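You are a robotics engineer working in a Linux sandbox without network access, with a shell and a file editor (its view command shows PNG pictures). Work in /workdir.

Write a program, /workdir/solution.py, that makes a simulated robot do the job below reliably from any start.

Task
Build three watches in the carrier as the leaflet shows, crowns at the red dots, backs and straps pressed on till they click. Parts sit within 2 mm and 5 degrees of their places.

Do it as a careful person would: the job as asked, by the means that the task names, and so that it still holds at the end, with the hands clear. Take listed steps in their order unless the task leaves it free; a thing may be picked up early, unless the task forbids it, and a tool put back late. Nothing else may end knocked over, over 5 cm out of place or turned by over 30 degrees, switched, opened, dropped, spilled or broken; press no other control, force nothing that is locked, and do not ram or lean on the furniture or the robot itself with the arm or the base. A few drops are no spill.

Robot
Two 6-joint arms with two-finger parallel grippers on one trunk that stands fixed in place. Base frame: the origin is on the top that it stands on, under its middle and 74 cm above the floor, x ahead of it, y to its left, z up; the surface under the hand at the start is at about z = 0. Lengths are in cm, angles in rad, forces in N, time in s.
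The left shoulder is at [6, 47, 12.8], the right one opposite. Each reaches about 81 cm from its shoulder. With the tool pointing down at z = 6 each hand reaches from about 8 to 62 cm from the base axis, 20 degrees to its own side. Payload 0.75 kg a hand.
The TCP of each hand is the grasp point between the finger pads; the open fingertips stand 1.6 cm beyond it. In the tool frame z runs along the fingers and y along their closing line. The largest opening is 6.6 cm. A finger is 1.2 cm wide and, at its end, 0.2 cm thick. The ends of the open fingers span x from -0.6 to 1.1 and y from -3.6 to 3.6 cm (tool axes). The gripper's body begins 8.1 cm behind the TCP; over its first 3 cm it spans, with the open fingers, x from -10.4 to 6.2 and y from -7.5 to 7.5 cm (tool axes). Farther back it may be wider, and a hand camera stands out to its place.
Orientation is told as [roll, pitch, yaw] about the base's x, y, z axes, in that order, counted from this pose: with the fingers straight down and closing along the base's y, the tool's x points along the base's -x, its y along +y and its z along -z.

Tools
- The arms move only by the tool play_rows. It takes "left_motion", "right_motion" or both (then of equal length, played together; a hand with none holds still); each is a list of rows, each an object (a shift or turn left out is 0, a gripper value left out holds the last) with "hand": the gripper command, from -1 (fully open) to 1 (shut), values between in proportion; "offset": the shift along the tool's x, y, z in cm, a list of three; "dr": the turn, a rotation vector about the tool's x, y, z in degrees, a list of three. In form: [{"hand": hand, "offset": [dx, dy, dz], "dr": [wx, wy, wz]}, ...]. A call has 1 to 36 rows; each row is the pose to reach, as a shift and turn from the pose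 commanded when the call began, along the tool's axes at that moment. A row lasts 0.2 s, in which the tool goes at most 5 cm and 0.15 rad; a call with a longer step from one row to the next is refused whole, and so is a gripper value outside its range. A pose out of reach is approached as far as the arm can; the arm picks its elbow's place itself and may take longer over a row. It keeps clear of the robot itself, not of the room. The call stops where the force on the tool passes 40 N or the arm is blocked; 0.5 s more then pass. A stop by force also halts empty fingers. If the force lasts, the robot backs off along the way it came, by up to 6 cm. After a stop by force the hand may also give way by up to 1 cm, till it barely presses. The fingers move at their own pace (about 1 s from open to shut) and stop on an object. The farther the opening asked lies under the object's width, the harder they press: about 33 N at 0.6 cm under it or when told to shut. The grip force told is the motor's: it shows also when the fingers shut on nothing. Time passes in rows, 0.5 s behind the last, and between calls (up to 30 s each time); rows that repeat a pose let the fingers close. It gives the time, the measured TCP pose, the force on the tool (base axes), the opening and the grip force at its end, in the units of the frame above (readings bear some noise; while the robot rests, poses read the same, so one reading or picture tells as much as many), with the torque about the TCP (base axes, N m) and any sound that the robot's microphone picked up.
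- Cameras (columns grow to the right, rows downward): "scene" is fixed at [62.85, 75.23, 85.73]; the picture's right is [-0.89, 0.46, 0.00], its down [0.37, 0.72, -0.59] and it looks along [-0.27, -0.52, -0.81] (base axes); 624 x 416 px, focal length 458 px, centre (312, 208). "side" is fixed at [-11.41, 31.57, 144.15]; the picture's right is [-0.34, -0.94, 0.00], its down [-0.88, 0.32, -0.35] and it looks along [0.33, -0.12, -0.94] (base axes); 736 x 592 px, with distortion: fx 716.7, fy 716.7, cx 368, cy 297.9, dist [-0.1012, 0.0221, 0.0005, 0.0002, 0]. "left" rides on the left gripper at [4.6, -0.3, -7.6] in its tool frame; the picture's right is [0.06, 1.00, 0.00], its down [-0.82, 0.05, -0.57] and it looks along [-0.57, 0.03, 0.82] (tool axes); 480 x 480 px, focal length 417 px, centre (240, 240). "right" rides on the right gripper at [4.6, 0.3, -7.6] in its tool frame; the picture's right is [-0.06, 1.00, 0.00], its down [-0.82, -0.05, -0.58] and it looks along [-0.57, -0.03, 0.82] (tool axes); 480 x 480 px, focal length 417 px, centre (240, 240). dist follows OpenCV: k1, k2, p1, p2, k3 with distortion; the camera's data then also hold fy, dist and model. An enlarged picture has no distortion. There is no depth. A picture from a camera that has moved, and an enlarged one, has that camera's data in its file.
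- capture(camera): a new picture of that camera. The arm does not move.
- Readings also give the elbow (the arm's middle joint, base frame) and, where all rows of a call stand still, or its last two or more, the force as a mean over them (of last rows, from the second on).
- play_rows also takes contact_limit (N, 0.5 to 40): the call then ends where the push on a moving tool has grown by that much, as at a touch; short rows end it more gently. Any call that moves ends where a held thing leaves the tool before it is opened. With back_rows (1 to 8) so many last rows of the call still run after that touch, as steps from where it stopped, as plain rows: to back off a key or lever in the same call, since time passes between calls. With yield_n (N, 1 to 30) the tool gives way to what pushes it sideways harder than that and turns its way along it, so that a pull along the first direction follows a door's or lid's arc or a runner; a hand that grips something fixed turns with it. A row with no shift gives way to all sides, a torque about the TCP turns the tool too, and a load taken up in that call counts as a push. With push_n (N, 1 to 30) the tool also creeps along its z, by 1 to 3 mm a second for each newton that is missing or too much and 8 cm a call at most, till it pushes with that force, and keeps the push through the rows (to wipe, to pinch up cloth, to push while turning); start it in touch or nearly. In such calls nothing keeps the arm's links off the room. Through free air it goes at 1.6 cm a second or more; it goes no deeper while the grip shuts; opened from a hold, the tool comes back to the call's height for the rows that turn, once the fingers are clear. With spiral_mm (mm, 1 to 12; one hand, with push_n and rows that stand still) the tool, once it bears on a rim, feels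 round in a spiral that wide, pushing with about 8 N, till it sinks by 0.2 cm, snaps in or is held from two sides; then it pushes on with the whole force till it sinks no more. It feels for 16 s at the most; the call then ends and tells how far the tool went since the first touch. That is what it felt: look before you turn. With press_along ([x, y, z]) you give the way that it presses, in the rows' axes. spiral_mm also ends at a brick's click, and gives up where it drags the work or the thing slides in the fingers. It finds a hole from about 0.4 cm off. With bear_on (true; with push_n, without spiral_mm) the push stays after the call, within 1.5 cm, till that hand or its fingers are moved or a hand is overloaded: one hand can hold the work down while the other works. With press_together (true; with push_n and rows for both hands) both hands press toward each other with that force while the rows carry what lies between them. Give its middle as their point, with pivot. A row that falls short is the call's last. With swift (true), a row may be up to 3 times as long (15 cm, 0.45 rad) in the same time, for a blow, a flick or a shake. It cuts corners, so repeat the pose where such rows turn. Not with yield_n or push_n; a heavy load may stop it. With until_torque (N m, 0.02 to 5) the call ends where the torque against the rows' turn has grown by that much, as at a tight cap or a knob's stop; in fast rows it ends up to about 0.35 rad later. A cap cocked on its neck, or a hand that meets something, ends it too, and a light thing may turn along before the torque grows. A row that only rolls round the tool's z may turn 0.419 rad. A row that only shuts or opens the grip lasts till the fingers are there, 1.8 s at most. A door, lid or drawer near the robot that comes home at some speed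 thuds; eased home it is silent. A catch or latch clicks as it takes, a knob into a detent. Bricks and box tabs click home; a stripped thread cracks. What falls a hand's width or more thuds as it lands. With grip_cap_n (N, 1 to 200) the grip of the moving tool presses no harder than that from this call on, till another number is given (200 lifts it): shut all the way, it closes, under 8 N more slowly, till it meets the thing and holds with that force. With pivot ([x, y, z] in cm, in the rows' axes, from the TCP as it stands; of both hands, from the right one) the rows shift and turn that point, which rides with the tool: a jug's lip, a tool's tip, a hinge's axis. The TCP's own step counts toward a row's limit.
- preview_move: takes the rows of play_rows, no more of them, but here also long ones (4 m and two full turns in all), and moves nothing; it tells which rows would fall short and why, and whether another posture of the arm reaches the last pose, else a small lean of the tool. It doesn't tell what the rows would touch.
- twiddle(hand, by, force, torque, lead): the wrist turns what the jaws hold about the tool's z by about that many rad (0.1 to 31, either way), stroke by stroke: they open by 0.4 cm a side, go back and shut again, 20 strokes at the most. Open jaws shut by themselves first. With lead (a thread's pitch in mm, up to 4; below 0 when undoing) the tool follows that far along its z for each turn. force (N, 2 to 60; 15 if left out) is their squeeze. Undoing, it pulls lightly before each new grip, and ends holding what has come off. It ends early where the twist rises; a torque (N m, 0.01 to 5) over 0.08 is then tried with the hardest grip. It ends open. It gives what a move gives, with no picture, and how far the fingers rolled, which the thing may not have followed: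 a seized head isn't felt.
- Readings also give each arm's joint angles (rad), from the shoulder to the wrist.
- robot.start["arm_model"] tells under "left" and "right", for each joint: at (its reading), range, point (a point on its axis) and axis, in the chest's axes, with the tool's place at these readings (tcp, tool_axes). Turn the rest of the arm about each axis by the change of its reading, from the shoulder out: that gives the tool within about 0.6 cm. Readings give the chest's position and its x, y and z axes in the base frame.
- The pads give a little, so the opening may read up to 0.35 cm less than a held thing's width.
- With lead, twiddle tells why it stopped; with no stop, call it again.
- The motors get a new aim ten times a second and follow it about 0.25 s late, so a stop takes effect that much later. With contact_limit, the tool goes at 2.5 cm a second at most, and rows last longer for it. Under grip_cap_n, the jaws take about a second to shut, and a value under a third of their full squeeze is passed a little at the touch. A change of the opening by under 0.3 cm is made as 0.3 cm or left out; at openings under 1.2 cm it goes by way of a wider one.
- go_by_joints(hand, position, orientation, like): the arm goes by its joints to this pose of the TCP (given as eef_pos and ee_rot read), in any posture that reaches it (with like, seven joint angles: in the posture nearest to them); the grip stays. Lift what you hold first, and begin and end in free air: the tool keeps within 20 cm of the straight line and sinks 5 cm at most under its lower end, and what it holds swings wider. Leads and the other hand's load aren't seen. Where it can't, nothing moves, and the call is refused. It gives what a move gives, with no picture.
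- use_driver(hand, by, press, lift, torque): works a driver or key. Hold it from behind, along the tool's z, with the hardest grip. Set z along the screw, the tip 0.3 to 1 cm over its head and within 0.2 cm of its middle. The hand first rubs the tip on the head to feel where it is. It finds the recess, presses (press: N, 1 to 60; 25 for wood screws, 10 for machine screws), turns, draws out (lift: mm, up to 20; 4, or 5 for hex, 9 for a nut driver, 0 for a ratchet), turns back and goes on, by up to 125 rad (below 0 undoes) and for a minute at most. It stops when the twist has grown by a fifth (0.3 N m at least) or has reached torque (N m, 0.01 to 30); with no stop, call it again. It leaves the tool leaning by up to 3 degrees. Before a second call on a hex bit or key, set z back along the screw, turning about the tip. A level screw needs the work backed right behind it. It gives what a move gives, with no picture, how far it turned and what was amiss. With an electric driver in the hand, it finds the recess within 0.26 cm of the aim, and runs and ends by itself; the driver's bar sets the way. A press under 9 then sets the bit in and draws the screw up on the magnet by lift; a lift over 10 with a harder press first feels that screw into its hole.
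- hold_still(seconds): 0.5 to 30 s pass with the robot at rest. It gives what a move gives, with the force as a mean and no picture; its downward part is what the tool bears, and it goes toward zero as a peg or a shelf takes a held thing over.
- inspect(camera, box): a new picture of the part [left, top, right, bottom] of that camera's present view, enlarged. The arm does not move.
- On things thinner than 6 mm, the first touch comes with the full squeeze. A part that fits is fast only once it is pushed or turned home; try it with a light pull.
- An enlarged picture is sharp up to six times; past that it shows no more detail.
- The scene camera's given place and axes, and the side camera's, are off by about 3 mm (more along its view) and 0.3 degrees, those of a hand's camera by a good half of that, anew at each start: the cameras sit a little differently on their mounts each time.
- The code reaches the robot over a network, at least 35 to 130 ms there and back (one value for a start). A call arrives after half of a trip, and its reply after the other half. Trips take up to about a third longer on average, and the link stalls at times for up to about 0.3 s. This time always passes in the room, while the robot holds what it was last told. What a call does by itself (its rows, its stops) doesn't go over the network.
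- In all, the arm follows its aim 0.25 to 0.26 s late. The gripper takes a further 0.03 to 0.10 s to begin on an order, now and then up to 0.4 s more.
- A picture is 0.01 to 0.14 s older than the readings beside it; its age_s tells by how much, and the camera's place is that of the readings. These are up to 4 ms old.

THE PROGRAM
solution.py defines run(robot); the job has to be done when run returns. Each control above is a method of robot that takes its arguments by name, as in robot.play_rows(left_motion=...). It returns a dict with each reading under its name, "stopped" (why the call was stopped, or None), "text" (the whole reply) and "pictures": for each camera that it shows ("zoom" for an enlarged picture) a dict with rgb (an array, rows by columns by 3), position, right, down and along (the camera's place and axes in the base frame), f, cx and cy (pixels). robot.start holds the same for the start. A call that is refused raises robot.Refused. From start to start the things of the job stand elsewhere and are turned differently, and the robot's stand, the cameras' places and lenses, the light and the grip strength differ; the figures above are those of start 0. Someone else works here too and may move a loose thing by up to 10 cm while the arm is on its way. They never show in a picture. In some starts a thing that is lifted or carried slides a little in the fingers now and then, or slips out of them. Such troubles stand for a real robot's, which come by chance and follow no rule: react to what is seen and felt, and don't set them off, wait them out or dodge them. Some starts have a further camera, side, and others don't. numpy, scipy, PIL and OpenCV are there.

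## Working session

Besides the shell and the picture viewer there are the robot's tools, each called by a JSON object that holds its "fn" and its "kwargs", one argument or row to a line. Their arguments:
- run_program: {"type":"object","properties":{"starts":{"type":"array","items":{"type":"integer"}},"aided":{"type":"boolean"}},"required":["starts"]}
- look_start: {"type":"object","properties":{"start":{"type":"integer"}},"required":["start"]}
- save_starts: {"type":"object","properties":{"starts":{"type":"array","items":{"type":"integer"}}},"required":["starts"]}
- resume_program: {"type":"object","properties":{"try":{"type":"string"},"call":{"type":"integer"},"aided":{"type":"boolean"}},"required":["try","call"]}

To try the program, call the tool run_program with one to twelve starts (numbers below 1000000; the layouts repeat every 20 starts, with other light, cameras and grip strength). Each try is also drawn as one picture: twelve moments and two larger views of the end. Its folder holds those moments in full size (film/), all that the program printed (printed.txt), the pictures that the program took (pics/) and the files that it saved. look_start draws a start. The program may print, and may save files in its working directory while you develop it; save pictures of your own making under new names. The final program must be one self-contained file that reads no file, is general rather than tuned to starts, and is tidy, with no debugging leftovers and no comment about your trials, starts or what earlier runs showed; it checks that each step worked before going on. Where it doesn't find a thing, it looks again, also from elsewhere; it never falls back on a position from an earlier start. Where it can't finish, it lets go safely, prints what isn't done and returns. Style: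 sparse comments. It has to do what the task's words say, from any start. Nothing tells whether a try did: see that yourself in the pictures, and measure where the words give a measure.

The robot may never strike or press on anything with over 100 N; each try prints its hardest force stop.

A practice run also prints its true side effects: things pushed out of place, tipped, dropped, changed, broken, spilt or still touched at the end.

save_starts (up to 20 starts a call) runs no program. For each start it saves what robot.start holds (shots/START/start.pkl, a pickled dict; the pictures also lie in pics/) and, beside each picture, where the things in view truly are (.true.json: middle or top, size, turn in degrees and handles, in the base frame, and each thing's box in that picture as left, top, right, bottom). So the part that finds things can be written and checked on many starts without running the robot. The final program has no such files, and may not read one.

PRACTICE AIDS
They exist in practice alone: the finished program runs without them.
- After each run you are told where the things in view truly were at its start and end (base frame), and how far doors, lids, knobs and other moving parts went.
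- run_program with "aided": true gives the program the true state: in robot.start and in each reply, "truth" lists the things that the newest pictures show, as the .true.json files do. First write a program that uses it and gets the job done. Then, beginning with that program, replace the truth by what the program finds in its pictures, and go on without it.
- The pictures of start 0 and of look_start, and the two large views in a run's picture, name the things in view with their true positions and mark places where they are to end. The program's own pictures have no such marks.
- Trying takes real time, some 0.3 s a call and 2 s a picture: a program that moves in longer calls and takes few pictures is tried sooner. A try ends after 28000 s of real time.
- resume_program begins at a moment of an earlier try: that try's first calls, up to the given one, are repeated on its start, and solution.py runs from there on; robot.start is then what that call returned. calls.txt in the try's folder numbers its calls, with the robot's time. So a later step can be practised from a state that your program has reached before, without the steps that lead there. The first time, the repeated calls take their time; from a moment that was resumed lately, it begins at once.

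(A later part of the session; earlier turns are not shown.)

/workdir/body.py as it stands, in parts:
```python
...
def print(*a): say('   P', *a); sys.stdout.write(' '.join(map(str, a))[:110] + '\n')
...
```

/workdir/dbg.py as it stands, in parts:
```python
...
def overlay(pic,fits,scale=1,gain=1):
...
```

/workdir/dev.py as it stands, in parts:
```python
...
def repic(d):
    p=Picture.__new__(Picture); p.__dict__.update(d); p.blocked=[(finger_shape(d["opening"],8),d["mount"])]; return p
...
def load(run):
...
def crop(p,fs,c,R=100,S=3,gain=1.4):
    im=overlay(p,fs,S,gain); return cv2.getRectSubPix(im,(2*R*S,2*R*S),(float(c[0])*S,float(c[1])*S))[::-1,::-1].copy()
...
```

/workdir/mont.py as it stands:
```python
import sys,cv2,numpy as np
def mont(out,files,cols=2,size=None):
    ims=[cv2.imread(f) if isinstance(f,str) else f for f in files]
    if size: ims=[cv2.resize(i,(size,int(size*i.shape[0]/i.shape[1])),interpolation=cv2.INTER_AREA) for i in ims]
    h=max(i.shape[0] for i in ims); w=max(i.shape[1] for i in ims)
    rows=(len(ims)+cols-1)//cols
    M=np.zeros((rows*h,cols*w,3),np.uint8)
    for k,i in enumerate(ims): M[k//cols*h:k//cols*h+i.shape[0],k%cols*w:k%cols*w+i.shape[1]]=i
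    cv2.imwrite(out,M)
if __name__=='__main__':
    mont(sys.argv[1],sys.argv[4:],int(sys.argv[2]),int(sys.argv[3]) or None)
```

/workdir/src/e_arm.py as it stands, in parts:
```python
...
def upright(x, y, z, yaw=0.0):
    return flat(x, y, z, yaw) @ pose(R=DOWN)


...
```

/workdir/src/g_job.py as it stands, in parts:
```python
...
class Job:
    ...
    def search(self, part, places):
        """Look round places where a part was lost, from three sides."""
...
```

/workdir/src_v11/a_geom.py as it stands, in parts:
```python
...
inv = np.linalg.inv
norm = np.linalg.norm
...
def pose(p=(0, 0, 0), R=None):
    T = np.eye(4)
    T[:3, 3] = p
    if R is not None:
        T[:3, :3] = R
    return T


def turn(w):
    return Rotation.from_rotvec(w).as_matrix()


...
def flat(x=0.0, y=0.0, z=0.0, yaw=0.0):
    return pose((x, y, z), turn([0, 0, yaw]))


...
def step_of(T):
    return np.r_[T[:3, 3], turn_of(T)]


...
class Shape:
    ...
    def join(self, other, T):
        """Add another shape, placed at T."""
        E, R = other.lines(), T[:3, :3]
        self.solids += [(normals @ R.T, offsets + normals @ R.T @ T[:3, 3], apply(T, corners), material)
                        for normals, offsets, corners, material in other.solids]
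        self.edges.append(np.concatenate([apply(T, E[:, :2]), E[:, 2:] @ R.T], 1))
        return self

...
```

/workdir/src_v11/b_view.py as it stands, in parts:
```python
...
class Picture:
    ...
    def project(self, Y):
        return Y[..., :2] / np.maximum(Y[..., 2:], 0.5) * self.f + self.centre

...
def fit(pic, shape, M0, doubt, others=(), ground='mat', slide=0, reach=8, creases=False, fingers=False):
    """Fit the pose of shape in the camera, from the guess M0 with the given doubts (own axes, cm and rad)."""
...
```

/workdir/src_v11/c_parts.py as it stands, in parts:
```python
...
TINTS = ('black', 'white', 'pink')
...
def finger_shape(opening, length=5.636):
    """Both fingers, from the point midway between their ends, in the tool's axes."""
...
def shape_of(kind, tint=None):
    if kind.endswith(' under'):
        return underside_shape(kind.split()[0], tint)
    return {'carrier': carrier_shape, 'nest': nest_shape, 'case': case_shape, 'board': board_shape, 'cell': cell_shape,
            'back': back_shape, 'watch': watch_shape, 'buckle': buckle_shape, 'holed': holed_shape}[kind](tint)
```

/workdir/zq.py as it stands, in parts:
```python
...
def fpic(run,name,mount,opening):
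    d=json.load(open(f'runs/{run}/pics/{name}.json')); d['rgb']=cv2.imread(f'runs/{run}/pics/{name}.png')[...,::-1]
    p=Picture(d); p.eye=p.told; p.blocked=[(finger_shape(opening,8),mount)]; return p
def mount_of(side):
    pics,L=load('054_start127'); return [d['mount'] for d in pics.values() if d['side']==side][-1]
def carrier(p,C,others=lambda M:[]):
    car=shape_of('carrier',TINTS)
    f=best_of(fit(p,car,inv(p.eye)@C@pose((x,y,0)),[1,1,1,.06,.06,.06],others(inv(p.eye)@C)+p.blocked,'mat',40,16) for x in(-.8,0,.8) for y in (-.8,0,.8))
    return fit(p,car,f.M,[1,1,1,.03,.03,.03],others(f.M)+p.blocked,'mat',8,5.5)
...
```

View /workdir/v/a.png

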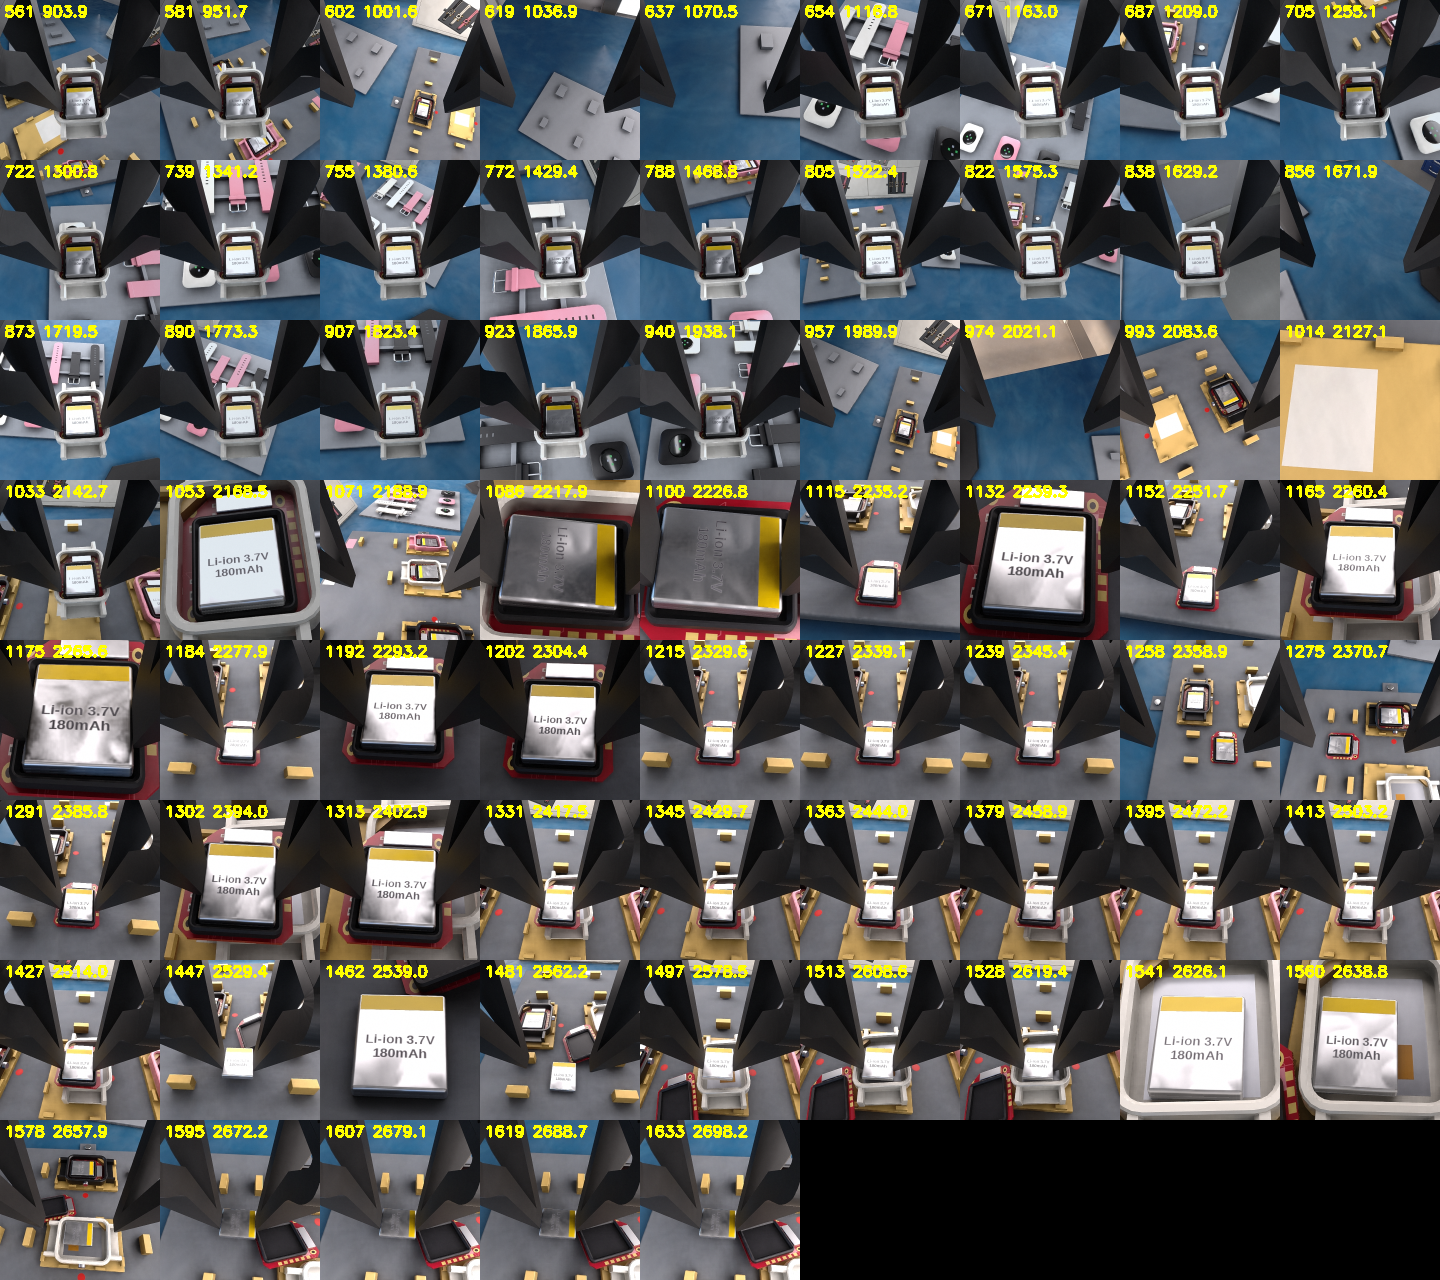

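```bash
cd /workdir && cat src/c_parts.py
```

```text
# ---------------------------------------------------------------- the things (own axes: x to the crown, z up)

TINTS = ('black', 'white', 'pink')
LANES = (-8.0, 0.0, 8.0)
CORNERS = ((1, 1), (1, -1), (-1, 1), (-1, -1))
PLATE = -0.37
FAR_EDGE = 14.8


def nest_shape(tint, x=0.0, s=None):
    s = (s or Shape()).prism(rect(x - 2.297, x + 2.297, -3.555, 3.555), PLATE, 0, 'gold')
    s.label(rect(x - 1.39, x + 1.39, -1.196, 1.196), 0, tint).label(disc(x + 2.9, 0, 0.326), PLATE, 'dot')
    for y in (5.536, -4.925, -8.015):
        s.prism(rect(x - 0.794, x + 0.794, y - 0.3, y + 0.3), PLATE, 0.645, 'gold')
    for k in CORNERS:
        s.prism(rect(2.08, 2.305, 1.095, 1.905) * k + [x, 0], 0, 0.375, 'gold')
        s.prism(rect(1.195, 1.905, 3.28, 3.507) * k + [x, 0], 0, 0.375, 'gold')
    return s


def carrier_shape(tints):
    s = Shape().prism(rect(-12.46, 12.46, -12.46, FAR_EDGE), PLATE - 0.92, PLATE, 'plate')
    for x, tint in zip(LANES, tints):
        nest_shape(tint, x, s).prism(rect(x - 0.794, x + 0.794, 11.435, 12.035), PLATE, 0.645, 'gold')
        s.label(rect(x - 1.42, x + 1.42, 12.99, 14.64), PLATE, tint)
    return s


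def case_shape(tint):
    def wall(inset, z):
        return raised(rounded(1.953 - inset, 2.302 - inset, 0.795 - inset), z)
    s = Shape().ring([wall(0, 0.24), wall(0, 0.99), wall(0.04, 1.05), wall(0.21, 1.05), wall(0.314, 0.94),
                      wall(0.314, 0.24)], tint)
    s.prism(rounded(1.85, 2.2, 0.7), 0.25, 0.295, tint, False)
    s.label(rect(-1.293, 1.293, -1.645, 1.645), 0.295, 'screen').label(rect(-0.3, 0.897, -1.248, -0.35), 0.3, 'flex')
    for k in CORNERS:
        s.prism(rect(1.16, 1.488, 2.15, 3.158) * k, 0.13, 0.94, tint)
    for k in CORNERS[:2]:
        s.prism(rect(-1.17, 1.17, 2.2, 3.105) * k, 0.16, 0.323, tint)
    s.loft([np.c_[np.full(12, x), disc(0, 0.635, 0.3)] for x in (1.93, 2.17)], 'other', False)
    return s.prism(np.array([[-1.7, 1.215], [-0.865, 2.05], [-1.55, 1.9]]), 0.29, 0.745, 'gold')


def board_shape(_=None):
    def wall(inset, z):
        return raised(rounded(1.3 - inset, 1.5 - inset, 0.25 - inset, 2, (0, -0.35)), z)
    a, b, c, k = 1.588, 1.93, 0.298, 0.797
    outline = [[a, c - b], [a, b - c], [a - c, b], [k - a, b], [-a, b - k], [-a, c - b], [c - a, -b], [a - c, -b]]
    s = Shape().prism(np.array(outline), 0, 0.1, 'pcb')
    s.ring([wall(0, 0.1), wall(0, 0.36), wall(0.045, 0.42), wall(0.1, 0.42), wall(0.2, 0.3), wall(0.2, 0.1)], 'black')
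    s.prism(rect(-1.2, 1.2, -1.75, 1.05), 0.1, 0.12, 'black', False)
    for y in -0.9 + 0.39 * np.arange(6):
        s.label(rect(1.372, 1.56, y - 0.12, y + 0.12), 0.1, 'gold')
    plug = rect(-0.595, 1.0, 1.24, 1.795)
    return s.prism(plug, 0.1, 0.315, 'black', False).label(plug, 0.315, 'steel')


def cell_shape(_=None):
    top = rect(-1.045, 1.045, -1.251, 1.251)
    s = Shape().prism(top, 0.03, 0.35, 'mirror', False).label(top, 0.35, 'foil')
    return s.label(rect(-0.966, 0.966, 0.79, 1.184), 0.4, 'tape')


def back_shape(tint):
    s = Shape().prism(rounded(1.9, 2.25, 0.745), 0.256, 0.385, tint)
    s.loft([raised(disc(0, 0, 1.245, 24), 0.385), raised(disc(0, 0, 1.146, 24), 0.6)], 'lens')
    for k in (-0.4, 0.4):
        s.label(rect(-0.114, 0.114, -0.114, 0.114) + [k, 0], 0.6, 'green')
        s.label(rect(-0.114, 0.114, -0.114, 0.114) + [0, k], 0.6, 'diode')
    return s


def watch_shape(tint):
    return case_shape(tint).join(back_shape(tint), pose((0, 0, 0.78)))


def holed_shape(tint):
    s = Shape().prism(rect(-1.083, 1.083, 0.025, 0.74), 0.07, 0.598, tint)
    s.prism(np.vstack([rounded(1.091, 11.87, 0.9)[:10], [[-1.091, 0.65], [1.091, 0.65]]]), 0.285, 0.6, tint)
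    return with_holes(s, tint, 0.6)


def with_holes(s, tint, z):
    for k in range(8):
        s.label(rect(-0.2, 0.2, -0.1, 0.1) + [0, 5.575 + 0.7 * k], z, 'tray' if tint == 'black' else 'black')
    return s


def buckle_shape(tint):
    s = Shape().prism(rect(-1.083, 1.083, -0.74, -0.025), 0.07, 0.598, tint)
    s.prism(rect(-1.091, 1.091, -7.83, -0.65), 0.31, 0.6, tint).prism(rect(-1.27, 1.27, -7.11, -6.46), 0.18, 0.8, tint)
    for x in (-1.25, 0, 1.25):
        s.prism(rect(x - 0.12, x + 0.12, -9.0, -7.5), 0.35, 0.6, 'other', False)
    return s.prism(rect(-1.25, 1.25, -9.15, -8.9), 0.35, 0.6, 'other', False)


def finger_shape(opening, length=5.636):
    """Both fingers, from the point midway between their ends, in the tool's axes."""
    s = Shape()
    tip = rect(-0.505, 0.505, 0.002, 0.153)
    root = tip + (rect(-2.39, 1.685, 0.506, 2.484) - tip) * length / 5.636
    for k in CORNERS[:2]:
        s.loft([raised((tip + [0, opening / 2]) * k, 0), raised((root + [0, opening / 2]) * k, -length)], 'finger')
    return s


def underside_shape(kind, tint):
    upper = shape_of(kind, tint)
    top = upper.corners()[:, 2].max()
    s = Shape().join(upper, pose((0, 0, top), DOWN))
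    if kind in ('case', 'watch'):
        s.loft([raised(rounded(1.953, 2.302, 0.795), top - 0.24), raised(rounded(1.8, 2.15, 0.645), top)], tint)
        s.label(rect(-1.484, 1.484, -1.832, 1.832), top, 'glass')
    elif kind == 'cell':
        s.label(rect(-1.045, 1.045, -1.251, 1.251), 0.375, 'white')
    elif kind == 'back':
        s.prism(rounded(1.6, 1.95, 0.48), 0.34, 0.6, tint)
    elif kind == 'holed':
        with_holes(s, tint, 0.318)
    return s


@lru_cache(None)
def shape_of(kind, tint=None):
    if kind.endswith(' under'):
        return underside_shape(kind.split()[0], tint)
    return {'carrier': carrier_shape, 'nest': nest_shape, 'case': case_shape, 'board': board_shape, 'cell': cell_shape,
            'back': back_shape, 'watch': watch_shape, 'buckle': buckle_shape, 'holed': holed_shape}[kind](tint)
```

```bash
cd /workdir && cat src/b_view.py; cat dev.py | head -60; grep -n "TIP\b" src/*.py | head -3
```

```text
# ---------------------------------------------------------------- fitting shapes to pictures

PAINT = {'mat': (60, 110, 150), 'plate': (92, 95, 104), 'tray': (135, 135, 142), 'gold': (212, 172, 98),
         'dot': (205, 35, 40), 'black': (38, 38, 41), 'white': (228, 226, 222), 'pink': (242, 152, 175),
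         'screen': (150, 150, 156), 'flex': (225, 145, 30), 'pcb': (150, 28, 42), 'steel': (185, 183, 186),
         'tape': (205, 168, 15), 'lens': (25, 26, 30), 'green': (60, 180, 90), 'diode': (140, 148, 170),
         'foil': (185, 183, 186), 'mirror': (100, 100, 104), 'glass': (30, 30, 34), 'finger': (40, 40, 44),
         'other': (205, 205, 210)}
MATERIALS = list(PAINT)
COLOURS = np.array(list(PAINT.values()), float)
PLATE_PAINT, TRAY, BLACK, TAPE, FOIL, MIRROR, FINGER, OTHER = map(
    MATERIALS.index, ('plate', 'tray', 'black', 'tape', 'foil', 'mirror', 'finger', 'other'))


class Picture:
    def __init__(self, data):
        self.rgb = np.asarray(data['rgb'])[..., :3].astype(np.uint8)
        self.f = float(data['f'])
        self.centre = np.array([data['cx'], data['cy']], float) - 0.5
        self.size = np.array(self.rgb.shape[1::-1])
        u, _, vt = np.linalg.svd(np.array([data['right'], data['down'], data['along']], float).T)
        self.told = pose(data['position'], u @ vt)

    def project(self, Y):
        return Y[..., :2] / np.maximum(Y[..., 2:], 0.5) * self.f + self.centre

    def rays(self, uv):
        uv = np.asarray(uv, float)
        return np.concatenate([(uv - self.centre) / self.f, np.ones(uv.shape[:-1] + (1,))], -1)

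    def inside(self, uv, margin=0):
        return ((uv >= margin) & (uv <= self.size - 1 - margin)).all(-1)

    @lru_cache(8)
    def smooth(self, sigma):
        return cv2.GaussianBlur(self.rgb.astype(np.float32), (0, 0), sigma)

    def sample(self, uv, sigma=0.8):
        grid = uv.reshape(len(uv), -1, 2).astype(np.float32)
        got = cv2.remap(self.smooth(sigma), grid, None, cv2.INTER_LINEAR, borderMode=cv2.BORDER_REPLICATE)
        return got.reshape(uv.shape[:-1] + (3,))


def cast(pic, scene, uv, ground):
    """What the pixels uv see of scene, a list of (shape, pose in the camera): depth, material, normal, index."""
    rays = pic.rays(uv)
    depth = np.full(len(uv), 1e4)
    material = np.full(len(uv), MATERIALS.index(ground))
    normal = np.tile(scene[0][1][:3, 2], (len(uv), 1))
    owner = np.full(len(uv), -1)
    for index, (shape, M) in enumerate(scene):
        eye = -M[:3, :3].T @ M[:3, 3]
        dirs = rays @ M[:3, :3]
        for normals, offsets, corners, name in shape.solids:
            Y = apply(M, corners)
            if Y[:, 2].min() > 0.5:
                box = pic.project(Y)
                near = np.flatnonzero(((uv >= box.min(0)) & (uv <= box.max(0))).all(1))
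            else:
                near = np.arange(len(uv))
            if not len(near):
                continue
            slope = dirs[near] @ normals.T
            t = (offsets - normals @ eye) / np.where(np.abs(slope) < 1e-9, 1e-9, slope)
            enter = np.where(slope < 0, t, -1e9)
            first = enter.max(1)
            hit = (first < np.where(slope < 0, 1e9, t).min(1)) & (first > 0) & (first < depth[near])
            at = near[hit]
            depth[at], material[at], owner[at] = first[hit], MATERIALS.index(name), index
            normal[at] = normals[enter[hit].argmax(1)] @ M[:3, :3].T
    return depth, material, normal, owner


class Marks:
    """Points on the edges of scene[0] that the picture should show, with the change of colour across them."""

    def __init__(self, pic, scene, ground, creases=False, fingers=False):
        shape, M = scene[0]
        E = shape.lines()
        eye = -M[:3, :3].T @ M[:3, 3]
        facing = (((eye - E[:, 0])[:, None] * E[:, 2:]).sum(-1) > 0).any(1)
        A, B = apply(M, E[:, 0]), apply(M, E[:, 1])
        length = norm(pic.project(A) - pic.project(B), axis=1)
        gap = np.clip(length[facing].sum() / 400, 3, 6)
        count = np.where(facing & (length > 2.5) & (np.maximum(A[:, 2], B[:, 2]) > 2),
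                         np.clip(np.round(length / gap), 1, 150), 0).astype(int)
        edge = np.repeat(np.arange(len(E)), count)
        t = (np.arange(len(edge)) - np.repeat(np.cumsum(count) - count, count) + 0.5) / count[edge]
        Y = A[edge] + t[:, None] * (B - A)[edge]
        keep = pic.inside(pic.project(Y), 4) & (Y[:, 2] > 2)
        edge, t, Y = edge[keep], t[keep], Y[keep]
        uv = pic.project(Y)
        along = unit(pic.project(Y + 0.01 * unit(B - A)[edge]) - uv)
        across = along[:, ::-1] * [1, -1]
        wide = 4 + pic.f / 140
        probes = [uv + k * across for k in (-0.3, 0.3, -2.0, 2.0, -wide, wide)]
        depth, material, normal, owner = (a.reshape((6, len(uv)) + a.shape[1:])
                                          for a in cast(pic, scene, np.concatenate(probes), ground))
        slack = 0.02 + 3 * Y[:, 2] / pic.f
        keep = (depth[:2].min(0) > Y[:, 2] - slack) & (owner[:2] == 0).any(0) & (material[:4] != OTHER).all(0)
        if not fingers:
            keep &= (material != FINGER).all(0)
        crease = material[0] == material[1]
        bent = ((normal[0] * normal[1]).sum(1) < 0.8) | (np.abs(depth[0] - depth[1]) > 0.15)
        colours = COLOURS[material[2:4]]
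        change = colours[1] - colours[0]
        crease |= norm(change, axis=1) < 22
        # The light on a steep face is unknown, so there only the change of hue counts.
        steep = normal[2:4] @ M[:3, 2] < 0.7
        own = unit(np.where(steep[0][:, None], colours[0], colours[1]))
        hue = change - own * (change * own).sum(1, keepdims=True)
        by_hue = steep.any(0) & (norm(hue, axis=1) > 30) & (not fingers)
        change = np.where(by_hue[:, None], hue, change)
        keep &= (~crease | (bent & creases)) & (material[0] == material[2]) & (material[1] == material[3])
        self.edge, self.t, self.crease = edge[keep], t[keep], crease[keep]
        self.X = (E[edge, 0] + t[:, None] * (E[edge, 1] - E[edge, 0]))[keep]
        self.across, self.along = across[keep], along[keep]
        self.change = np.where(self.crease[:, None], 3 ** -0.5, unit(change[keep]))
        shiny = np.isin(material[2:4], (FOIL, MIRROR)).any(0) & (material[2:4] != TAPE).all(0)
        self.weight = np.where(shiny & (pic.f > 600), 0.15, np.where(by_hue, 0.4, 1.0))[keep]
        # Glossy black may look lighter than the grey beside it.
        self.glossy = (((material[2:4] == BLACK) & ~steep).any(0) & np.isin(material[2:4], (PLATE_PAINT, TRAY)).any(0))[keep]

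    def strength(self, slope, pick=slice(None), crease=0.6):
        """How well the colour slopes (mark, place, rgb) match."""
        s = (slope * self.change[pick, None]).sum(-1)
        return np.where(self.crease[pick, None], crease * np.abs(s), np.where(self.glossy[pick, None], np.maximum(s, -0.6 * s), s))

    def seek(self, pic, M, reach):
        """Note the best edge within reach px of each mark: its place and its strength."""
        uv = pic.project(apply(M, self.X))
        sigma = 0.8 if reach < 6 else 1.4
        k = np.arange(-np.ceil(reach) - 2, np.ceil(reach) + 2.1, 1.0)
        line = uv[:, None] + k[None, :, None] * self.across[:, None]
        profile = sum(pic.sample(line + s * self.along[:, None], sigma) for s in (-2, 0, 2)) / 3
        s = self.strength((profile[:, 2:] - profile[:, :-2]) / 2)
        left, mid, right, k = s[:, :-2], s[:, 1:-1], s[:, 2:], k[2:-2]
        peak = (mid >= left) & (mid > right) & (mid > 0)
        best = np.where(peak, mid * np.exp(-0.5 * (k / (0.8 * reach)) ** 2), 0).argmax(1)
        i = np.arange(len(uv)), best
        shift = k[best] + 0.5 * (left[i] - right[i]) / np.minimum(left[i] - 2 * mid[i] + right[i], -1e-6) * peak[i]
        self.found = uv + shift[:, None] * self.across
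        self.clarity = np.where(peak[i] & pic.inside(self.found, 2), mid[i] * sigma / 0.8, 0)

    def pull(self, pic, M, reach):
        """The normal equations for a step of the shape, in its own axes, toward the edges that were found."""
        Y = apply(M, self.X)
        self.miss = ((self.found - pic.project(Y)) * self.across).sum(1)
        g = np.c_[self.across, -(self.across * Y[:, :2]).sum(1) / Y[:, 2]] * (pic.f / Y[:, 2:]) @ M[:3, :3]
        J = np.c_[g, np.cross(self.X, g)]
        trust = np.clip((self.clarity - 1.0) / 6, 0, 1) * self.weight
        w = trust / (1 + (self.miss / (0.3 * reach)) ** 2) ** 2 / (0.6 * reach) ** 2
        return J.T @ (J * w[:, None]), J.T @ (w * self.miss)

    def result(self, M):
        self.good = (np.abs(self.miss) < 1.5) & (self.clarity > 2)
        sure = ~self.crease
        share = np.average(self.good[sure], weights=self.weight[sure]) if sure.any() else 0.0
        f = Fit(M, share, int(self.good.sum()), len(self.good))
        f.marks, f.good, f.error = self, self.good, float(np.sqrt((self.miss[self.good] ** 2).mean())) if self.good.any() else 9.0  # DEBUG
        return f

    def slide(self, pic, M, reach):
        """The shift in the picture, up to reach px, at which the marks match best, and that match."""
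        pick = np.arange(0, len(self.X), len(self.X) // 250 + 1)
        uv = pic.project(apply(M, self.X))
        best, score = np.zeros(2), 0.0
        while True:
            pitch = max(1.5, reach / 14)
            sigma = round(max(1.0, 0.6 * pitch), 1)
            k = np.arange(-np.ceil(reach / pitch), np.ceil(reach / pitch) + 0.1) * pitch
            shifts = best + np.stack(np.meshgrid(k, k), -1).reshape(-1, 2)
            at, n = uv[pick, None] + shifts, sigma * self.across[pick, None]
            s = np.tanh(self.strength(pic.sample(at + n, sigma) - pic.sample(at - n, sigma), pick, 0.3) / 45) * pic.inside(at)
            total = s.mean(0)
            best, score = shifts[total.argmax()], total.max()
            if pitch <= 2.5:
                return best, score
            reach = 2.5 * pitch


class Fit:
    """A pose, with the share and the number of the marks that the picture bears out, and the number in view."""
    error = 9.0  # DEBUG

    def __init__(self, M, share=0.0, count=0, total=0):
        self.M, self.share, self.count, self.total = M, share, count, total


def best_of(fits):
    return max(fits, key=lambda f: f.count * f.share, default=Fit(None))


def fit(pic, shape, M0, doubt, others=(), ground='mat', slide=0, reach=8, creases=False, fingers=False):
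    """Fit the pose of shape in the camera, from the guess M0 with the given doubts (own axes, cm and rad)."""
    M = M0.copy()
    prior = np.diag(1 / np.asarray(doubt, float) ** 2) if np.ndim(doubt) == 1 else inv(doubt)

    def look(crease):
        return Marks(pic, [(shape, M)] + list(others), ground, creases=crease, fingers=fingers)

    marks = look(False)
    if len(marks.X) < 8:
        return Fit(M0)
    if slide:
        shift, _ = marks.slide(pic, M, slide)
        M[:2, 3] += shift * apply(M, marks.X)[:, 2].mean() / pic.f
    reaches = [r for r in (16, 11, 8, 5.5, 4, 3, 2.5, 2.5) if r <= reach]
    for k, r in enumerate(reaches):
        if (k == 0 and slide) or r in (8, 4) or (creases and r == 3):
            marks = look(creases and r <= 3)
            if len(marks.X) < 8:
                return Fit(M0)
        marks.seek(pic, M, r)
        for _ in range(3):
            H, g = marks.pull(pic, M, r)
            M = M @ step_pose(np.linalg.solve(H + prior, g - prior @ step_of(inv(M0) @ M)))
    return marks.result(M)
import pickle,glob,sys,time
for f in sorted(glob.glob('/workdir/src/*.py')): exec(compile(open(f).read(),f,'exec'))
from dbg import overlay
from mont import mont
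rad=np.radians; deg=np.degrees
np.set_printoptions(suppress=True,linewidth=200)
def start(i): return pickle.load(open(f'/workdir/shots/{i}/start.pkl','rb'))
def repic(d):
    p=Picture.__new__(Picture); p.__dict__.update(d); p.blocked=[(finger_shape(d["opening"],8),d["mount"])]; return p
def survey(n):
    return [(s,repic(d)) for s,d in pickle.load(open(glob.glob(f'/workdir/runs/0[12][90]_start{n}/log.pkl')[0],'rb'))]
SURV=[20,21,23,27,29,31,33,38]
def load(run):
    d=glob.glob(f'/workdir/runs/{run}*')[0]
    if glob.glob(d+'/stream.pkl'):
        P,L=[],[]; f=open(d+'/stream.pkl','rb')
        try:
            while 1:
                e=pickle.load(f); (P if 'png' in e else L).append(e)
        except Exception: pass
    else: P,L=pickle.load(open(d+'/log.pkl','rb'))
    pics={}
    for d in P:
        d=dict(d); d['rgb']=cv2.imdecode(d.pop('png'),1); pics[d['n']]=d
    return pics,L
def shp(name,tint,opening=None):
    return shape_of('carrier',tint or TINTS) if name=='carrier' else finger_shape(opening,8) if name=='?' else shape_of(name,tint)
def refit(pics,e,**k):
    p=repic(pics[e['n']]); a=dict(M0=e['M0'],doubt=e['doubt'],ground=e['ground'],slide=e['slide'],reach=e['reach'],others=[(shp(n,t,e['opening']),M) for n,t,M in e['others']]); a.update(k)
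    return p,fit(p,shp(e['name'],e['tint']),**a)
def crop(p,fs,c,R=100,S=3,gain=1.4):
    im=overlay(p,fs,S,gain); return cv2.getRectSubPix(im,(2*R*S,2*R*S),(float(c[0])*S,float(c[1])*S))[::-1,::-1].copy()
def last(L,n,name): return [e for e in L if e['n']==n and e['name']==name][-1]
src/d_kin.py:6:TIP = pose((0.25, 0, 1.6))
src/e_arm.py:40:        self.mount = self.socket @ TIP
src/e_arm.py:68:        tip = self.read @ TIP
```

```bash
cd /workdir && python - <<'P'
import re,glob
for d in sorted(glob.glob('runs/054_*')+glob.glob('runs/061_*')):
    seq={}; tint=None
    for l in open(d+'/log.txt'):
        m=re.search(r'picked cell of the (\w+)',l)
        if m: tint=m.group(1); seq.setdefault(tint,[]).append('P')
        m=re.search(r'seen p\d+ cell \[([^\]]*)\] \[([^\]]*)\] (\w+)',l)
        if m and tint: seq[tint].append('(%s|%s)'%(','.join('%d'%round(100*float(v)) for v in m.group(1).split()),'%d'%round(float(m.group(2).split()[0]))))
        m=re.search(r'nudged cell of the (\w+) watch proud (\S+)',l)
        if m: seq[m.group(1)].append('N'+m.group(2))
    for t,s in seq.items():
        first=[x for x in s if x[0]=='(']
        v=[abs(int(k)) for k in re.findall(r'-?\d+',first[0])] if first else [99]*4
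        if len(s)>4 or max(v[:2])>9 or v[2]>12: print(d[-3:],t[0],' '.join(s)[:190])
P
```

```text
120 p P (-2,-6,19|0) (3,7,-8|-1) N-0.03
120 w P (-3,-3,16|1) (-2,1,-4|0) N-0.01
121 p P (-1188,-968,-91|0) P (0,6,12|1) (1,9,-7|-1) N-0.01
121 b P (7,-1,5|0) (0,-1,10|0) N0.15 (1,1,-3|-2) N0.02
121 w P (-392,-961,-90|-1) P (7,-2,4|-2) (5,8,-8|-1) N-0.02
122 p P (-402,-976,-93|0) P (4,14,8|1) (1,13,-12|0) N0.01
123 p P (-1194,-993,-94|0) P (1,-2,11|0) (-9,6,-13|0) N-0.01
123 w P (-395,-982,-91|0) P (5,1,17|-1) (2,1,-5|-1) N0.01
124 p P (-1185,-960,-93|0) P (-5,10,14|0) (-7,16,4|-1) N0.07 (1,7,-9|-1) N0.01
125 p P (-401,-977,-89|-1) P (-4,3,12|-1) (-2,11,-9|-1) N-0.01
126 p P (-382,-966,-94|0) P (5,-3,6|-1) (-4,8,-8|-1) N-0.01
126 w P (5,0,16|1) (-6,9,-11|0) N-0.01
127 p P (2,-1,20|-1) (-7,4,-8|0) N0.00
128 p P (-1222,-948,-82|-2) P (-4,-5,17|-2) (-6,2,3|-1) N0.07 (-7,10,-9|0) N0.01
128 w P (-400,-964,-95|0) P (-7,11,20|2) (2,0,-5|-1) N0.00
129 p P (-420,-966,-94|0) P (-3,1,8|-1) (-2,6,-6|-1) N-0.03
141 p P (-1180,-962,-92|0) P (9,1,12|-1) (-1,8,-12|-1) N0.01
141 b P (2,-6,18|-2) (7,-7,-3|2) N0.04
141 w P (-402,-951,-94|0) P (-1,-7,17|-1) (-3,0,-8|-1) N-0.00
142 p P (-433,-990,-92|0) P (-11,9,15|0) (-11,10,1|-1) N-0.04
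142 w P (-13,-9,9|0) (-2,0,-7|0) N0.15 (3,-1,-12|1) N-0.02
143 p P (-1190,-984,-84|-1) P (-3,5,20|-1) (-6,6,5|-1) N0.06 (-7,2,-8|0) N0.01
143 b P (-1,-9,-4|1) (-15,-19,0|-2) N0.11 (-16,-11,-2|-1) N0.12 (-15,-7,-2|-2) N0.12
143 w P (-394,-980,-82|-1) P (-4,-3,10|-1) (3,4,-2|-1) N0.00
144 p P (-1210,-974,-86|-1) P (7,-1,-6|-1) (5,4,-4|-1) N-0.02
144 w P (17,5,21|0) (18,9,16|-1) N0.15 (7,4,-4|0) N-0.02
145 p P (-391,-958,-85|-1) P (1,11,19|-1) (-3,14,-9|0) N-0.02
145 w P (-4,-11,12|0) (-7,-12,-6|1) N-0.02
146 p P (-1198,-967,-97|0) P (0,-11,13|0) (-12,12,-11|0) N-0.02
146 b P (2,13,6|1) (7,6,-13|0) N-0.01
146 w P (0,-1,13|0) (5,-1,-7|-1) N-0.00
147 p P (5,2,16|0) (-1,-2,2|0) N0.02
147 w P (415,-602,-83|-1) P (-387,-599,-86|0) P (414,-603,-82|-1) P (13,1,16|0) (-2,-1,-1|0) N0.04
148 p P (-1206,-970,-95|-1) P (0,-2,2|0) (-8,7,-4|-1) N-0.02
148 w P (-388,-976,-95|-1) P (-6,-1,14|-1) (-2,7,-4|-1) N0.16 (-8,9,-8|-1) N-0.03
149 p P (-413,-958,-89|0) P (1,3,3|-1) (-2,7,-11|0) N-0.01
149 b P (5,10,7|1) (-2,2,-16|0) N-0.04
149 w P (5,10,26|-1) (4,8,-7|0) N-0.01
150 p P (-388,-962,-95|0) P (0,-2,9|-1) (7,7,-3|-1) N0.00
150 b P (4,18,5|0) (-6,9,-8|0) N0.06 (2,9,-17|0) N0.00
150 w P (1,-12,6|-2) (-13,-5,-9|0) N-0.01
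151 p P (-385,-989,-93|0) P (-10,7,14|-1) (-6,9,-9|0) N-0.02
151 b P (-2,-12,6|-1) (-1,-10,-8|-1) N-0.01
```

```bash
cd /workdir && cat > zt.py <<'P'
from zq import *
RUN='065_start156'
def find_mount(name,side):
    m=mount_of(side); p=fpic(RUN,name,m,6.6)
    return max((fit(p,finger_shape(6.6),m@pose((0,0,z)),[.3]*3+[.003]*3,slide=25,reach=16,fingers=True) for z in(-.3,.3)),key=lambda f:f.count).M
import os
if __name__=='__main__':
    print([f for f in sorted(os.listdir(f'runs/{RUN}/pics')) if f[:3] in('427','441','442','461','463','480','499') and 'png' in f])
    side='left' if os.path.exists(f'runs/{RUN}/pics/441_left.png') else 'right'
    mount=find_mount('427_'+side,side); C=flat(35,0,1.4,-np.pi/2); W=pose((0,0,.035)); B=W@pose((0,0,.325)); S=B@pose((0,-.35,.12))
    G=inv(upright(0,0,.18,np.pi/2)); ims=[]; cell=shape_of('cell')
    for n,zn in((441,442),(441,443),(453,454),(456,457)):
        p=fpic(RUN,f'{n}_{side}',mount,2.05); z=fpic(RUN,f'{zn}_zoom',mount,2.05)
        oth=lambda M:[(shape_of('case','white'),M@W),(shape_of('board'),M@B)]
        f=carrier(p,C,lambda M:oth(M)+[(cell,mount@G)])
        for pitch,loose,slide in((0,1,0),) if zn!=443 else [(a,5,30) for a in(0,.12,-.12,.3,-.3,.55,-.55)]:
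            g=pose(R=turn([0,pitch,0]))@G; R,q=inv(g)[:3,:3],inv(g)[:3,3]
            sp=np.block([[R,np.cross(q,R.T).T],[np.zeros((3,3)),R]])*[0.1*loose,.03,.1*loose,.008*loose,.02*loose,.008]
            h=fit(z,cell,mount@g,sp@sp.T,oth(f.M)+[(shape_of('carrier',TINTS),f.M)]+p.blocked,'plate',slide*z.f/p.f,1.5*(5.5 if slide<12 else 11))
            d=step_of(inv(G)@inv(mount)@h.M); e=step_of(inv(f.M@S)@h.M)
            print(zn,pitch,'share %.2f n %d/%d'%(h.share,h.count,h.total),'in hand',d[:3].round(2),deg(d[3:]).round(1),'seat',e[:3].round(2))
            if pitch==0: ims.append(overlay(z,[h],1,1.0)[::-1,::-1].copy())
    mont('v/a.png',ims,4)
P
python zt.py
```

```text
['427_left.png', '441_left.png', '442_zoom.png', '461_left.png', '463_zoom.png', '480_left.png', '499_right.png']
442 0 share 0.79 n 142/229 in hand [ 0.03 -0.05  0.06] [ 0.4 -0.2  0.2] seat [0.09 0.01 2.29]
443 0 share 0.83 n 170/230 in hand [ 0.02 -0.08  0.15] [-4.2 -0.6 -0. ] seat [ 0.09 -0.03  2.38]
443 0.12 share 0.80 n 152/226 in hand [ 0.03 -0.04  0.12] [-7.3 -0.7 -0.1] seat [0.09 0.01 2.36]
443 -0.12 share 0.87 n 179/212 in hand [ 0.01 -0.15  0.19] [ 2.9 -0.7 -0. ] seat [ 0.08 -0.1   2.42]
443 0.3 share 0.49 n 105/133 in hand [ 0.   -0.2  -0.08] [-15.7  -0.    0. ] seat [ 0.07 -0.12  2.14]
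443 -0.3 share 0.94 n 101/134 in hand [ 0.01 -0.11  0.1 ] [16.  -0.5  0.1] seat [ 0.07 -0.06  2.33]
443 0.55 share 0.86 n 90/137 in hand [0.02 0.01 0.53] [-30.3  -0.8  -0.3] seat [0.08 0.03 2.77]
443 -0.55 share 0.56 n 165/275 in hand [ 0.01  0.13 -0.05] [29.1 -0.5  0.2] seat [0.07 0.2  2.2 ]
454 0 share 0.63 n 88/208 in hand [-0.01 -0.02  0.01] [-0.  -0.2  0.3] seat [ 0.02 -0.03  0.46]
457 0 share 0.68 n 148/252 in hand [-0.01 -0.03  0.02] [ 0.1 -0.2  0.2] seat [ 0.03 -0.1   0.14]
```

View /workdir/v/a.png

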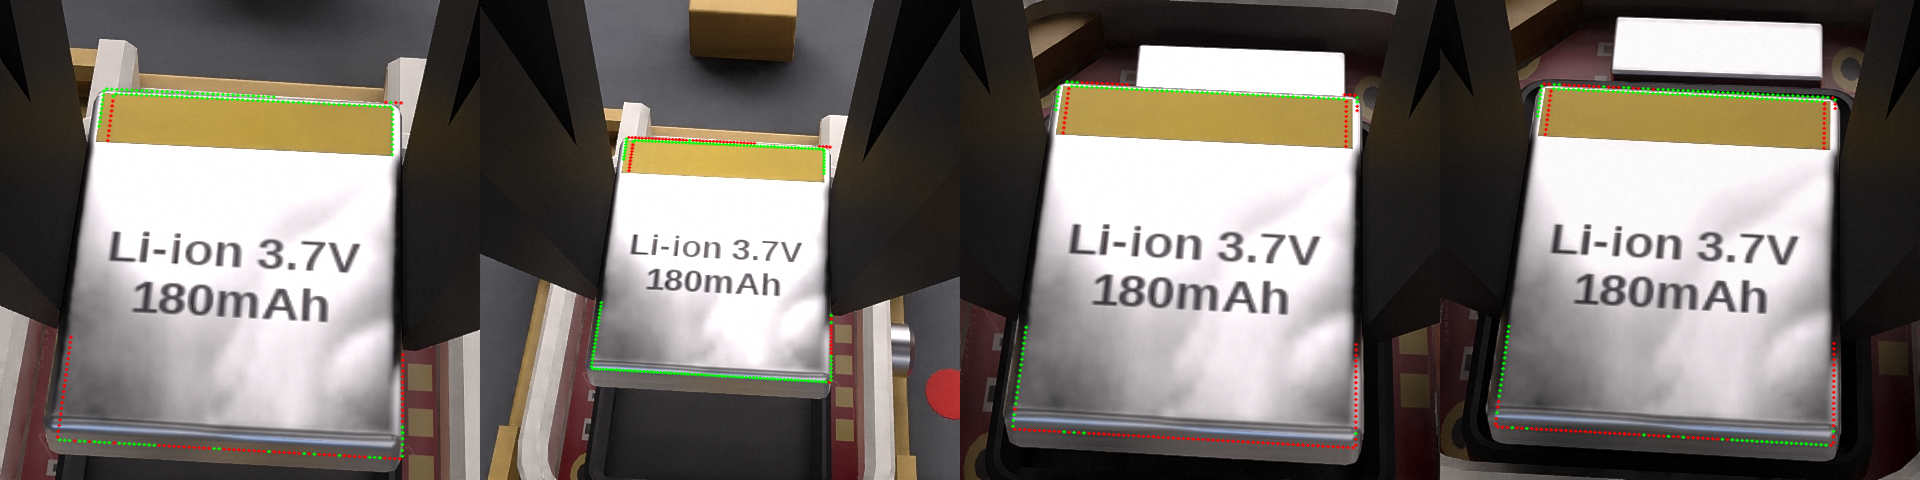

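```bash
cd /workdir && python - <<'P'
import glob,os
fs=sorted((int(os.path.basename(f).split('_')[0]),f) for f in glob.glob('runs/065_start152/pics/*zoom.png'))
print(len(fs),[n for n,_ in fs][::6])
P
cat > fq.py <<'P'
import sys,glob,cv2,os
from mont import mont
run,a,b=sys.argv[1],int(sys.argv[2]),int(sys.argv[3])
fs=sorted((int(os.path.basename(f).split('_')[0]),f) for f in glob.glob(f'runs/{run}/pics/*.png'))
fs=[x for i,x in enumerate(fs) if a<=x[0]<=b and 'zoom' in x[1] and 'zoom' not in fs[i-1][1]]
W=int(os.environ.get('W',160)); ims=[]
for n,f in fs:
    im=cv2.resize(cv2.imread(f)[::-1,::-1],(W,W),interpolation=cv2.INTER_AREA)
    cv2.putText(im,'%d'%n,(4,16),0,.5,(0,255,255),2); ims.append(im)
mont('v/a.png',ims,1440//W); print(len(ims))
P
python fq.py 065_start152 420 760
```

```text
89 [261, 283, 311, 338, 368, 418, 445, 461, 481, 499, 520, 539, 557, 588, 607]
47
```

View /workdir/v/a.png

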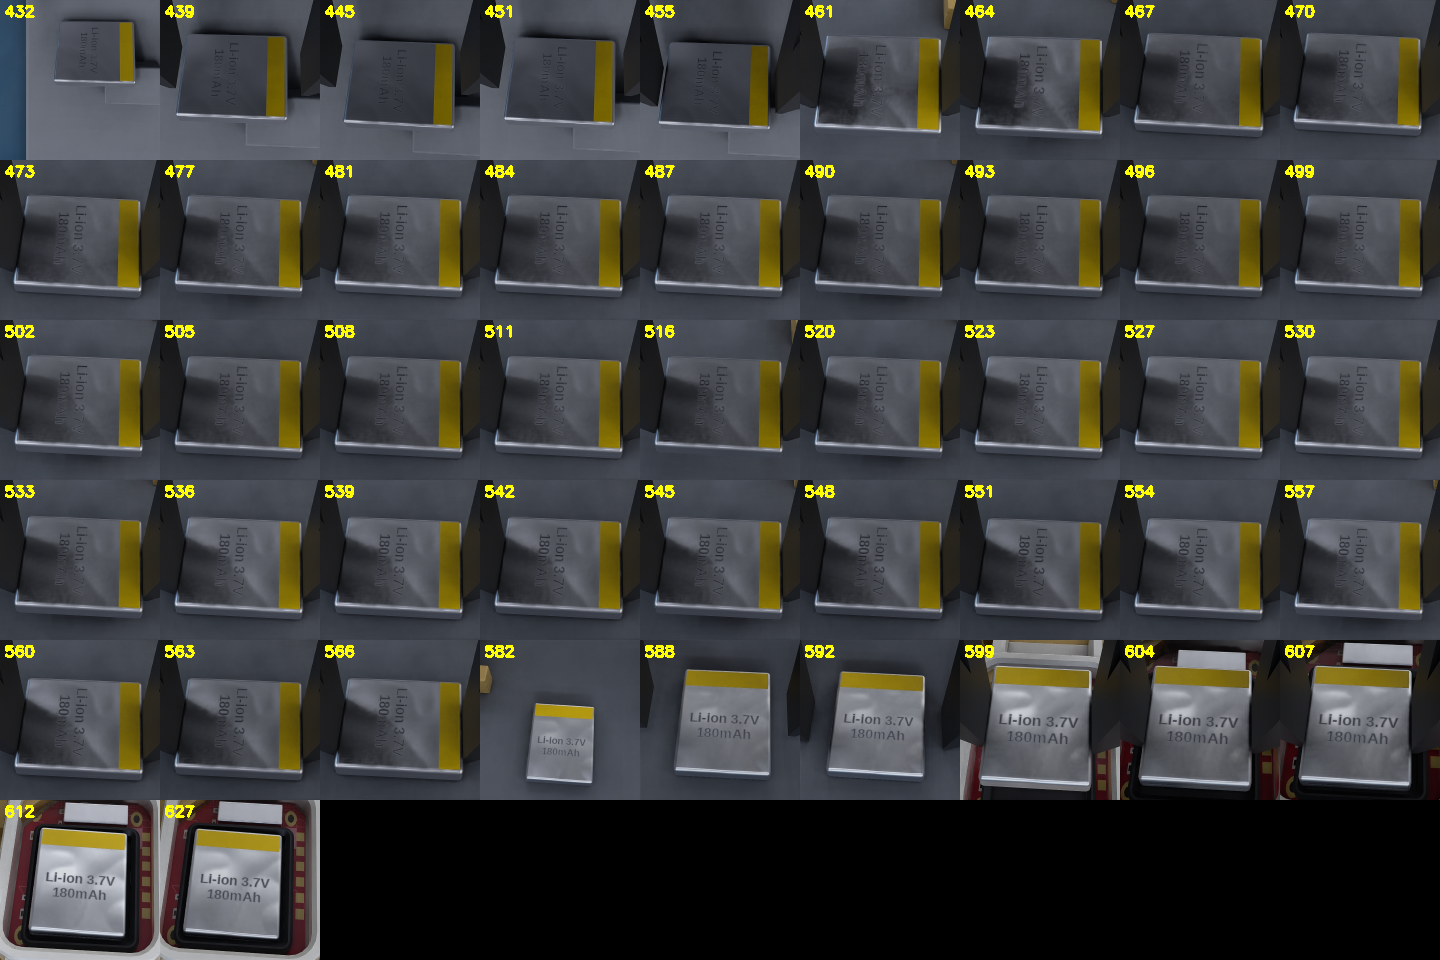

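```bash
cd /workdir && cat > zu.py <<'P'
from zt import *
R=[]
for d in sorted(glob.glob('runs/054_*')+glob.glob('runs/061_*')):
    pics,L=load(d[5:]); out=[]
    for i,e in enumerate(L):
        if e['name']!='case' or 'others' not in e or e['doubt'][0]!=0.1: continue
        near=lambda k:[M for n,t,M in e['others'] if n==k and norm(M[:3,3]-e['M'][:3,3])<1.2]
        if not near('cell') or near('back') or not near('board'): continue
        p=repic(pics[e['n']]); B=near('board')[0]
        oth=[(shp(n,t,e['opening']),M) for n,t,M in e['others'] if M is not B]+[(shape_of('case',e['tint']),e['M'])]
        f=fit(p,shape_of('board'),B,[.1,.1,.003,.001,.001,.02],oth,'plate',8,5.5); out.append((round(f.share,2),f.count,f.total,e['tint'][0]))
    R+=out; print(d[-3:],sorted(out)[:2])
print(len(R),np.percentile([r[0] for r in R],[0,2,10,50]),np.percentile([r[2] for r in R],[0,2,10,50]))
side='left'; mount=find_mount('427_left',side); C=flat(35,0,1.4,-np.pi/2); W=pose((0,0,.035)); B=W@pose((0,0,.325)); S=B@pose((0,-.35,.12))
print([f[:-4] for f in sorted(os.listdir(f'runs/{RUN}/pics')) if 'png' in f and 1532<int(f.split('_')[0])<1566 and 'zoom' not in f])
P
python zu.py | sed 's/np.float64//g'
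```

```text
Traceback (most recent call last):
  File "/workdir/zu.py", line 6, in <module>
    if e['name']!='case' or 'others' not in e or e['doubt'][0]!=0.1: continue
                                                 ^^^^^^^^^^^^^^^^^^
ValueError: The truth value of an array with more than one element is ambiguous. Use a.any() or a.all()
```

```bash
cd /workdir && sed -i "s/or e\['doubt'\]\[0\]!=0.1/or np.ndim(e['doubt'])>1 or e['doubt'][0]!=0.1/" zu.py && python zu.py | sed 's/np.float64//g'
```

```text
120 [(0.0, 0, 0, 'b'), (0.0, 0, 0, 'w')]
121 [((0.77), 73, 99, 'b'), ((0.78), 71, 96, 'b')]
122 [(0.0, 0, 0, 'b'), ((0.72), 54, 92, 'p')]
123 [((0.6), 62, 102, 'p'), ((0.8), 77, 100, 'b')]
124 [(0.0, 0, 0, 'b'), ((0.48), 49, 108, 'w')]
125 [(0.0, 0, 0, 'b'), ((0.51), 53, 115, 'w')]
126 [((0.22), 5, 22, 'b'), ((0.65), 67, 95, 'w')]
127 [((0.08), 2, 19, 'b'), ((0.48), 47, 106, 'w')]
128 [((0.6), 64, 106, 'w'), ((0.7), 62, 98, 'p')]
129 [(0.0, 0, 0, 'b'), ((0.68), 63, 103, 'p')]
140 [(0.0, 0, 0, 'b'), (0.0, 0, 0, 'w')]
141 [((0.68), 67, 98, 'w'), ((0.74), 84, 107, 'b')]
142 [(0.0, 0, 0, 'b'), ((0.63), 52, 90, 'p')]
143 [((0.67), 85, 116, 'b'), ((0.69), 58, 91, 'p')]
144 [((0.64), 59, 105, 'w'), ((0.67), 63, 101, 'p')]
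145 [(0.0, 0, 0, 'b'), ((0.64), 55, 93, 'p')]
146 [(0.0, 0, 0, 'b'), ((0.69), 66, 95, 'p')]
147 [((0.67), 20, 30, 'b'), ((0.73), 43, 69, 'p')]
148 [((0.7), 62, 89, 'p'), ((0.74), 73, 93, 'w')]
149 [((0.66), 65, 105, 'p'), ((0.67), 54, 84, 'p')]
150 [(0.0, 0, 0, 'b'), ((0.69), 63, 97, 'p')]
151 [(0.0, 0, 0, 'b'), ((0.51), 48, 104, 'w')]
160 [0.    0.    0.47  0.775] [ 0.   0.  21.7 89. ]
['1534_left', '1539_left', '1543_left', '1547_left', '1552_left', '1555_left', '1559_left', '1565_left']
```

```bash
cd /workdir && cat > zu2.py <<'P'
from zt import *
side='left'; mount=find_mount('427_left',side); C=flat(35,0,1.4,-np.pi/2); W=pose((0,0,.035)); B=W@pose((0,0,.325)); S=B@pose((0,-.35,.12)); ims=[]
for n in ('461','480','1539','1559'):
    p=fpic(RUN,n+'_left',mount,6.6); oth=lambda M:[(shape_of('case','white'),M@W),(shape_of('cell'),M@S)]
    f=carrier(p,C,oth); o=[(shape_of('carrier',TINTS),f.M)]+p.blocked
    c=fit(p,shape_of('case','white'),f.M@W,[.1,.1,.003,.001,.001,.02],o+[(shape_of('board'),f.M@B),(shape_of('cell'),f.M@S)],'plate',8,5.5)
    b=fit(p,shape_of('board'),c.M@inv(W)@B,[.1,.1,.003,.001,.001,.02],o+[(shape_of('case','white'),c.M),(shape_of('cell'),f.M@S)],'plate',8,5.5)
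    print(n,'car %.2f case %.2f %d board %.2f %d/%d'%(f.share,c.share,c.count,b.share,b.count,b.total))
    ims.append(crop(p,[b],p.project(b.M[:3,3]),90,2,1.0))
mont('v/a.png',ims,4)
P
python zu2.py
```

```text
461 car 0.90 case 0.89 101 board 0.67 66/104
480 car 0.92 case 0.87 95 board 0.67 56/85
1539 car 0.88 case 0.52 48 board 0.07 5/79
1559 car 0.69 case 0.44 50 board 0.11 14/120
```

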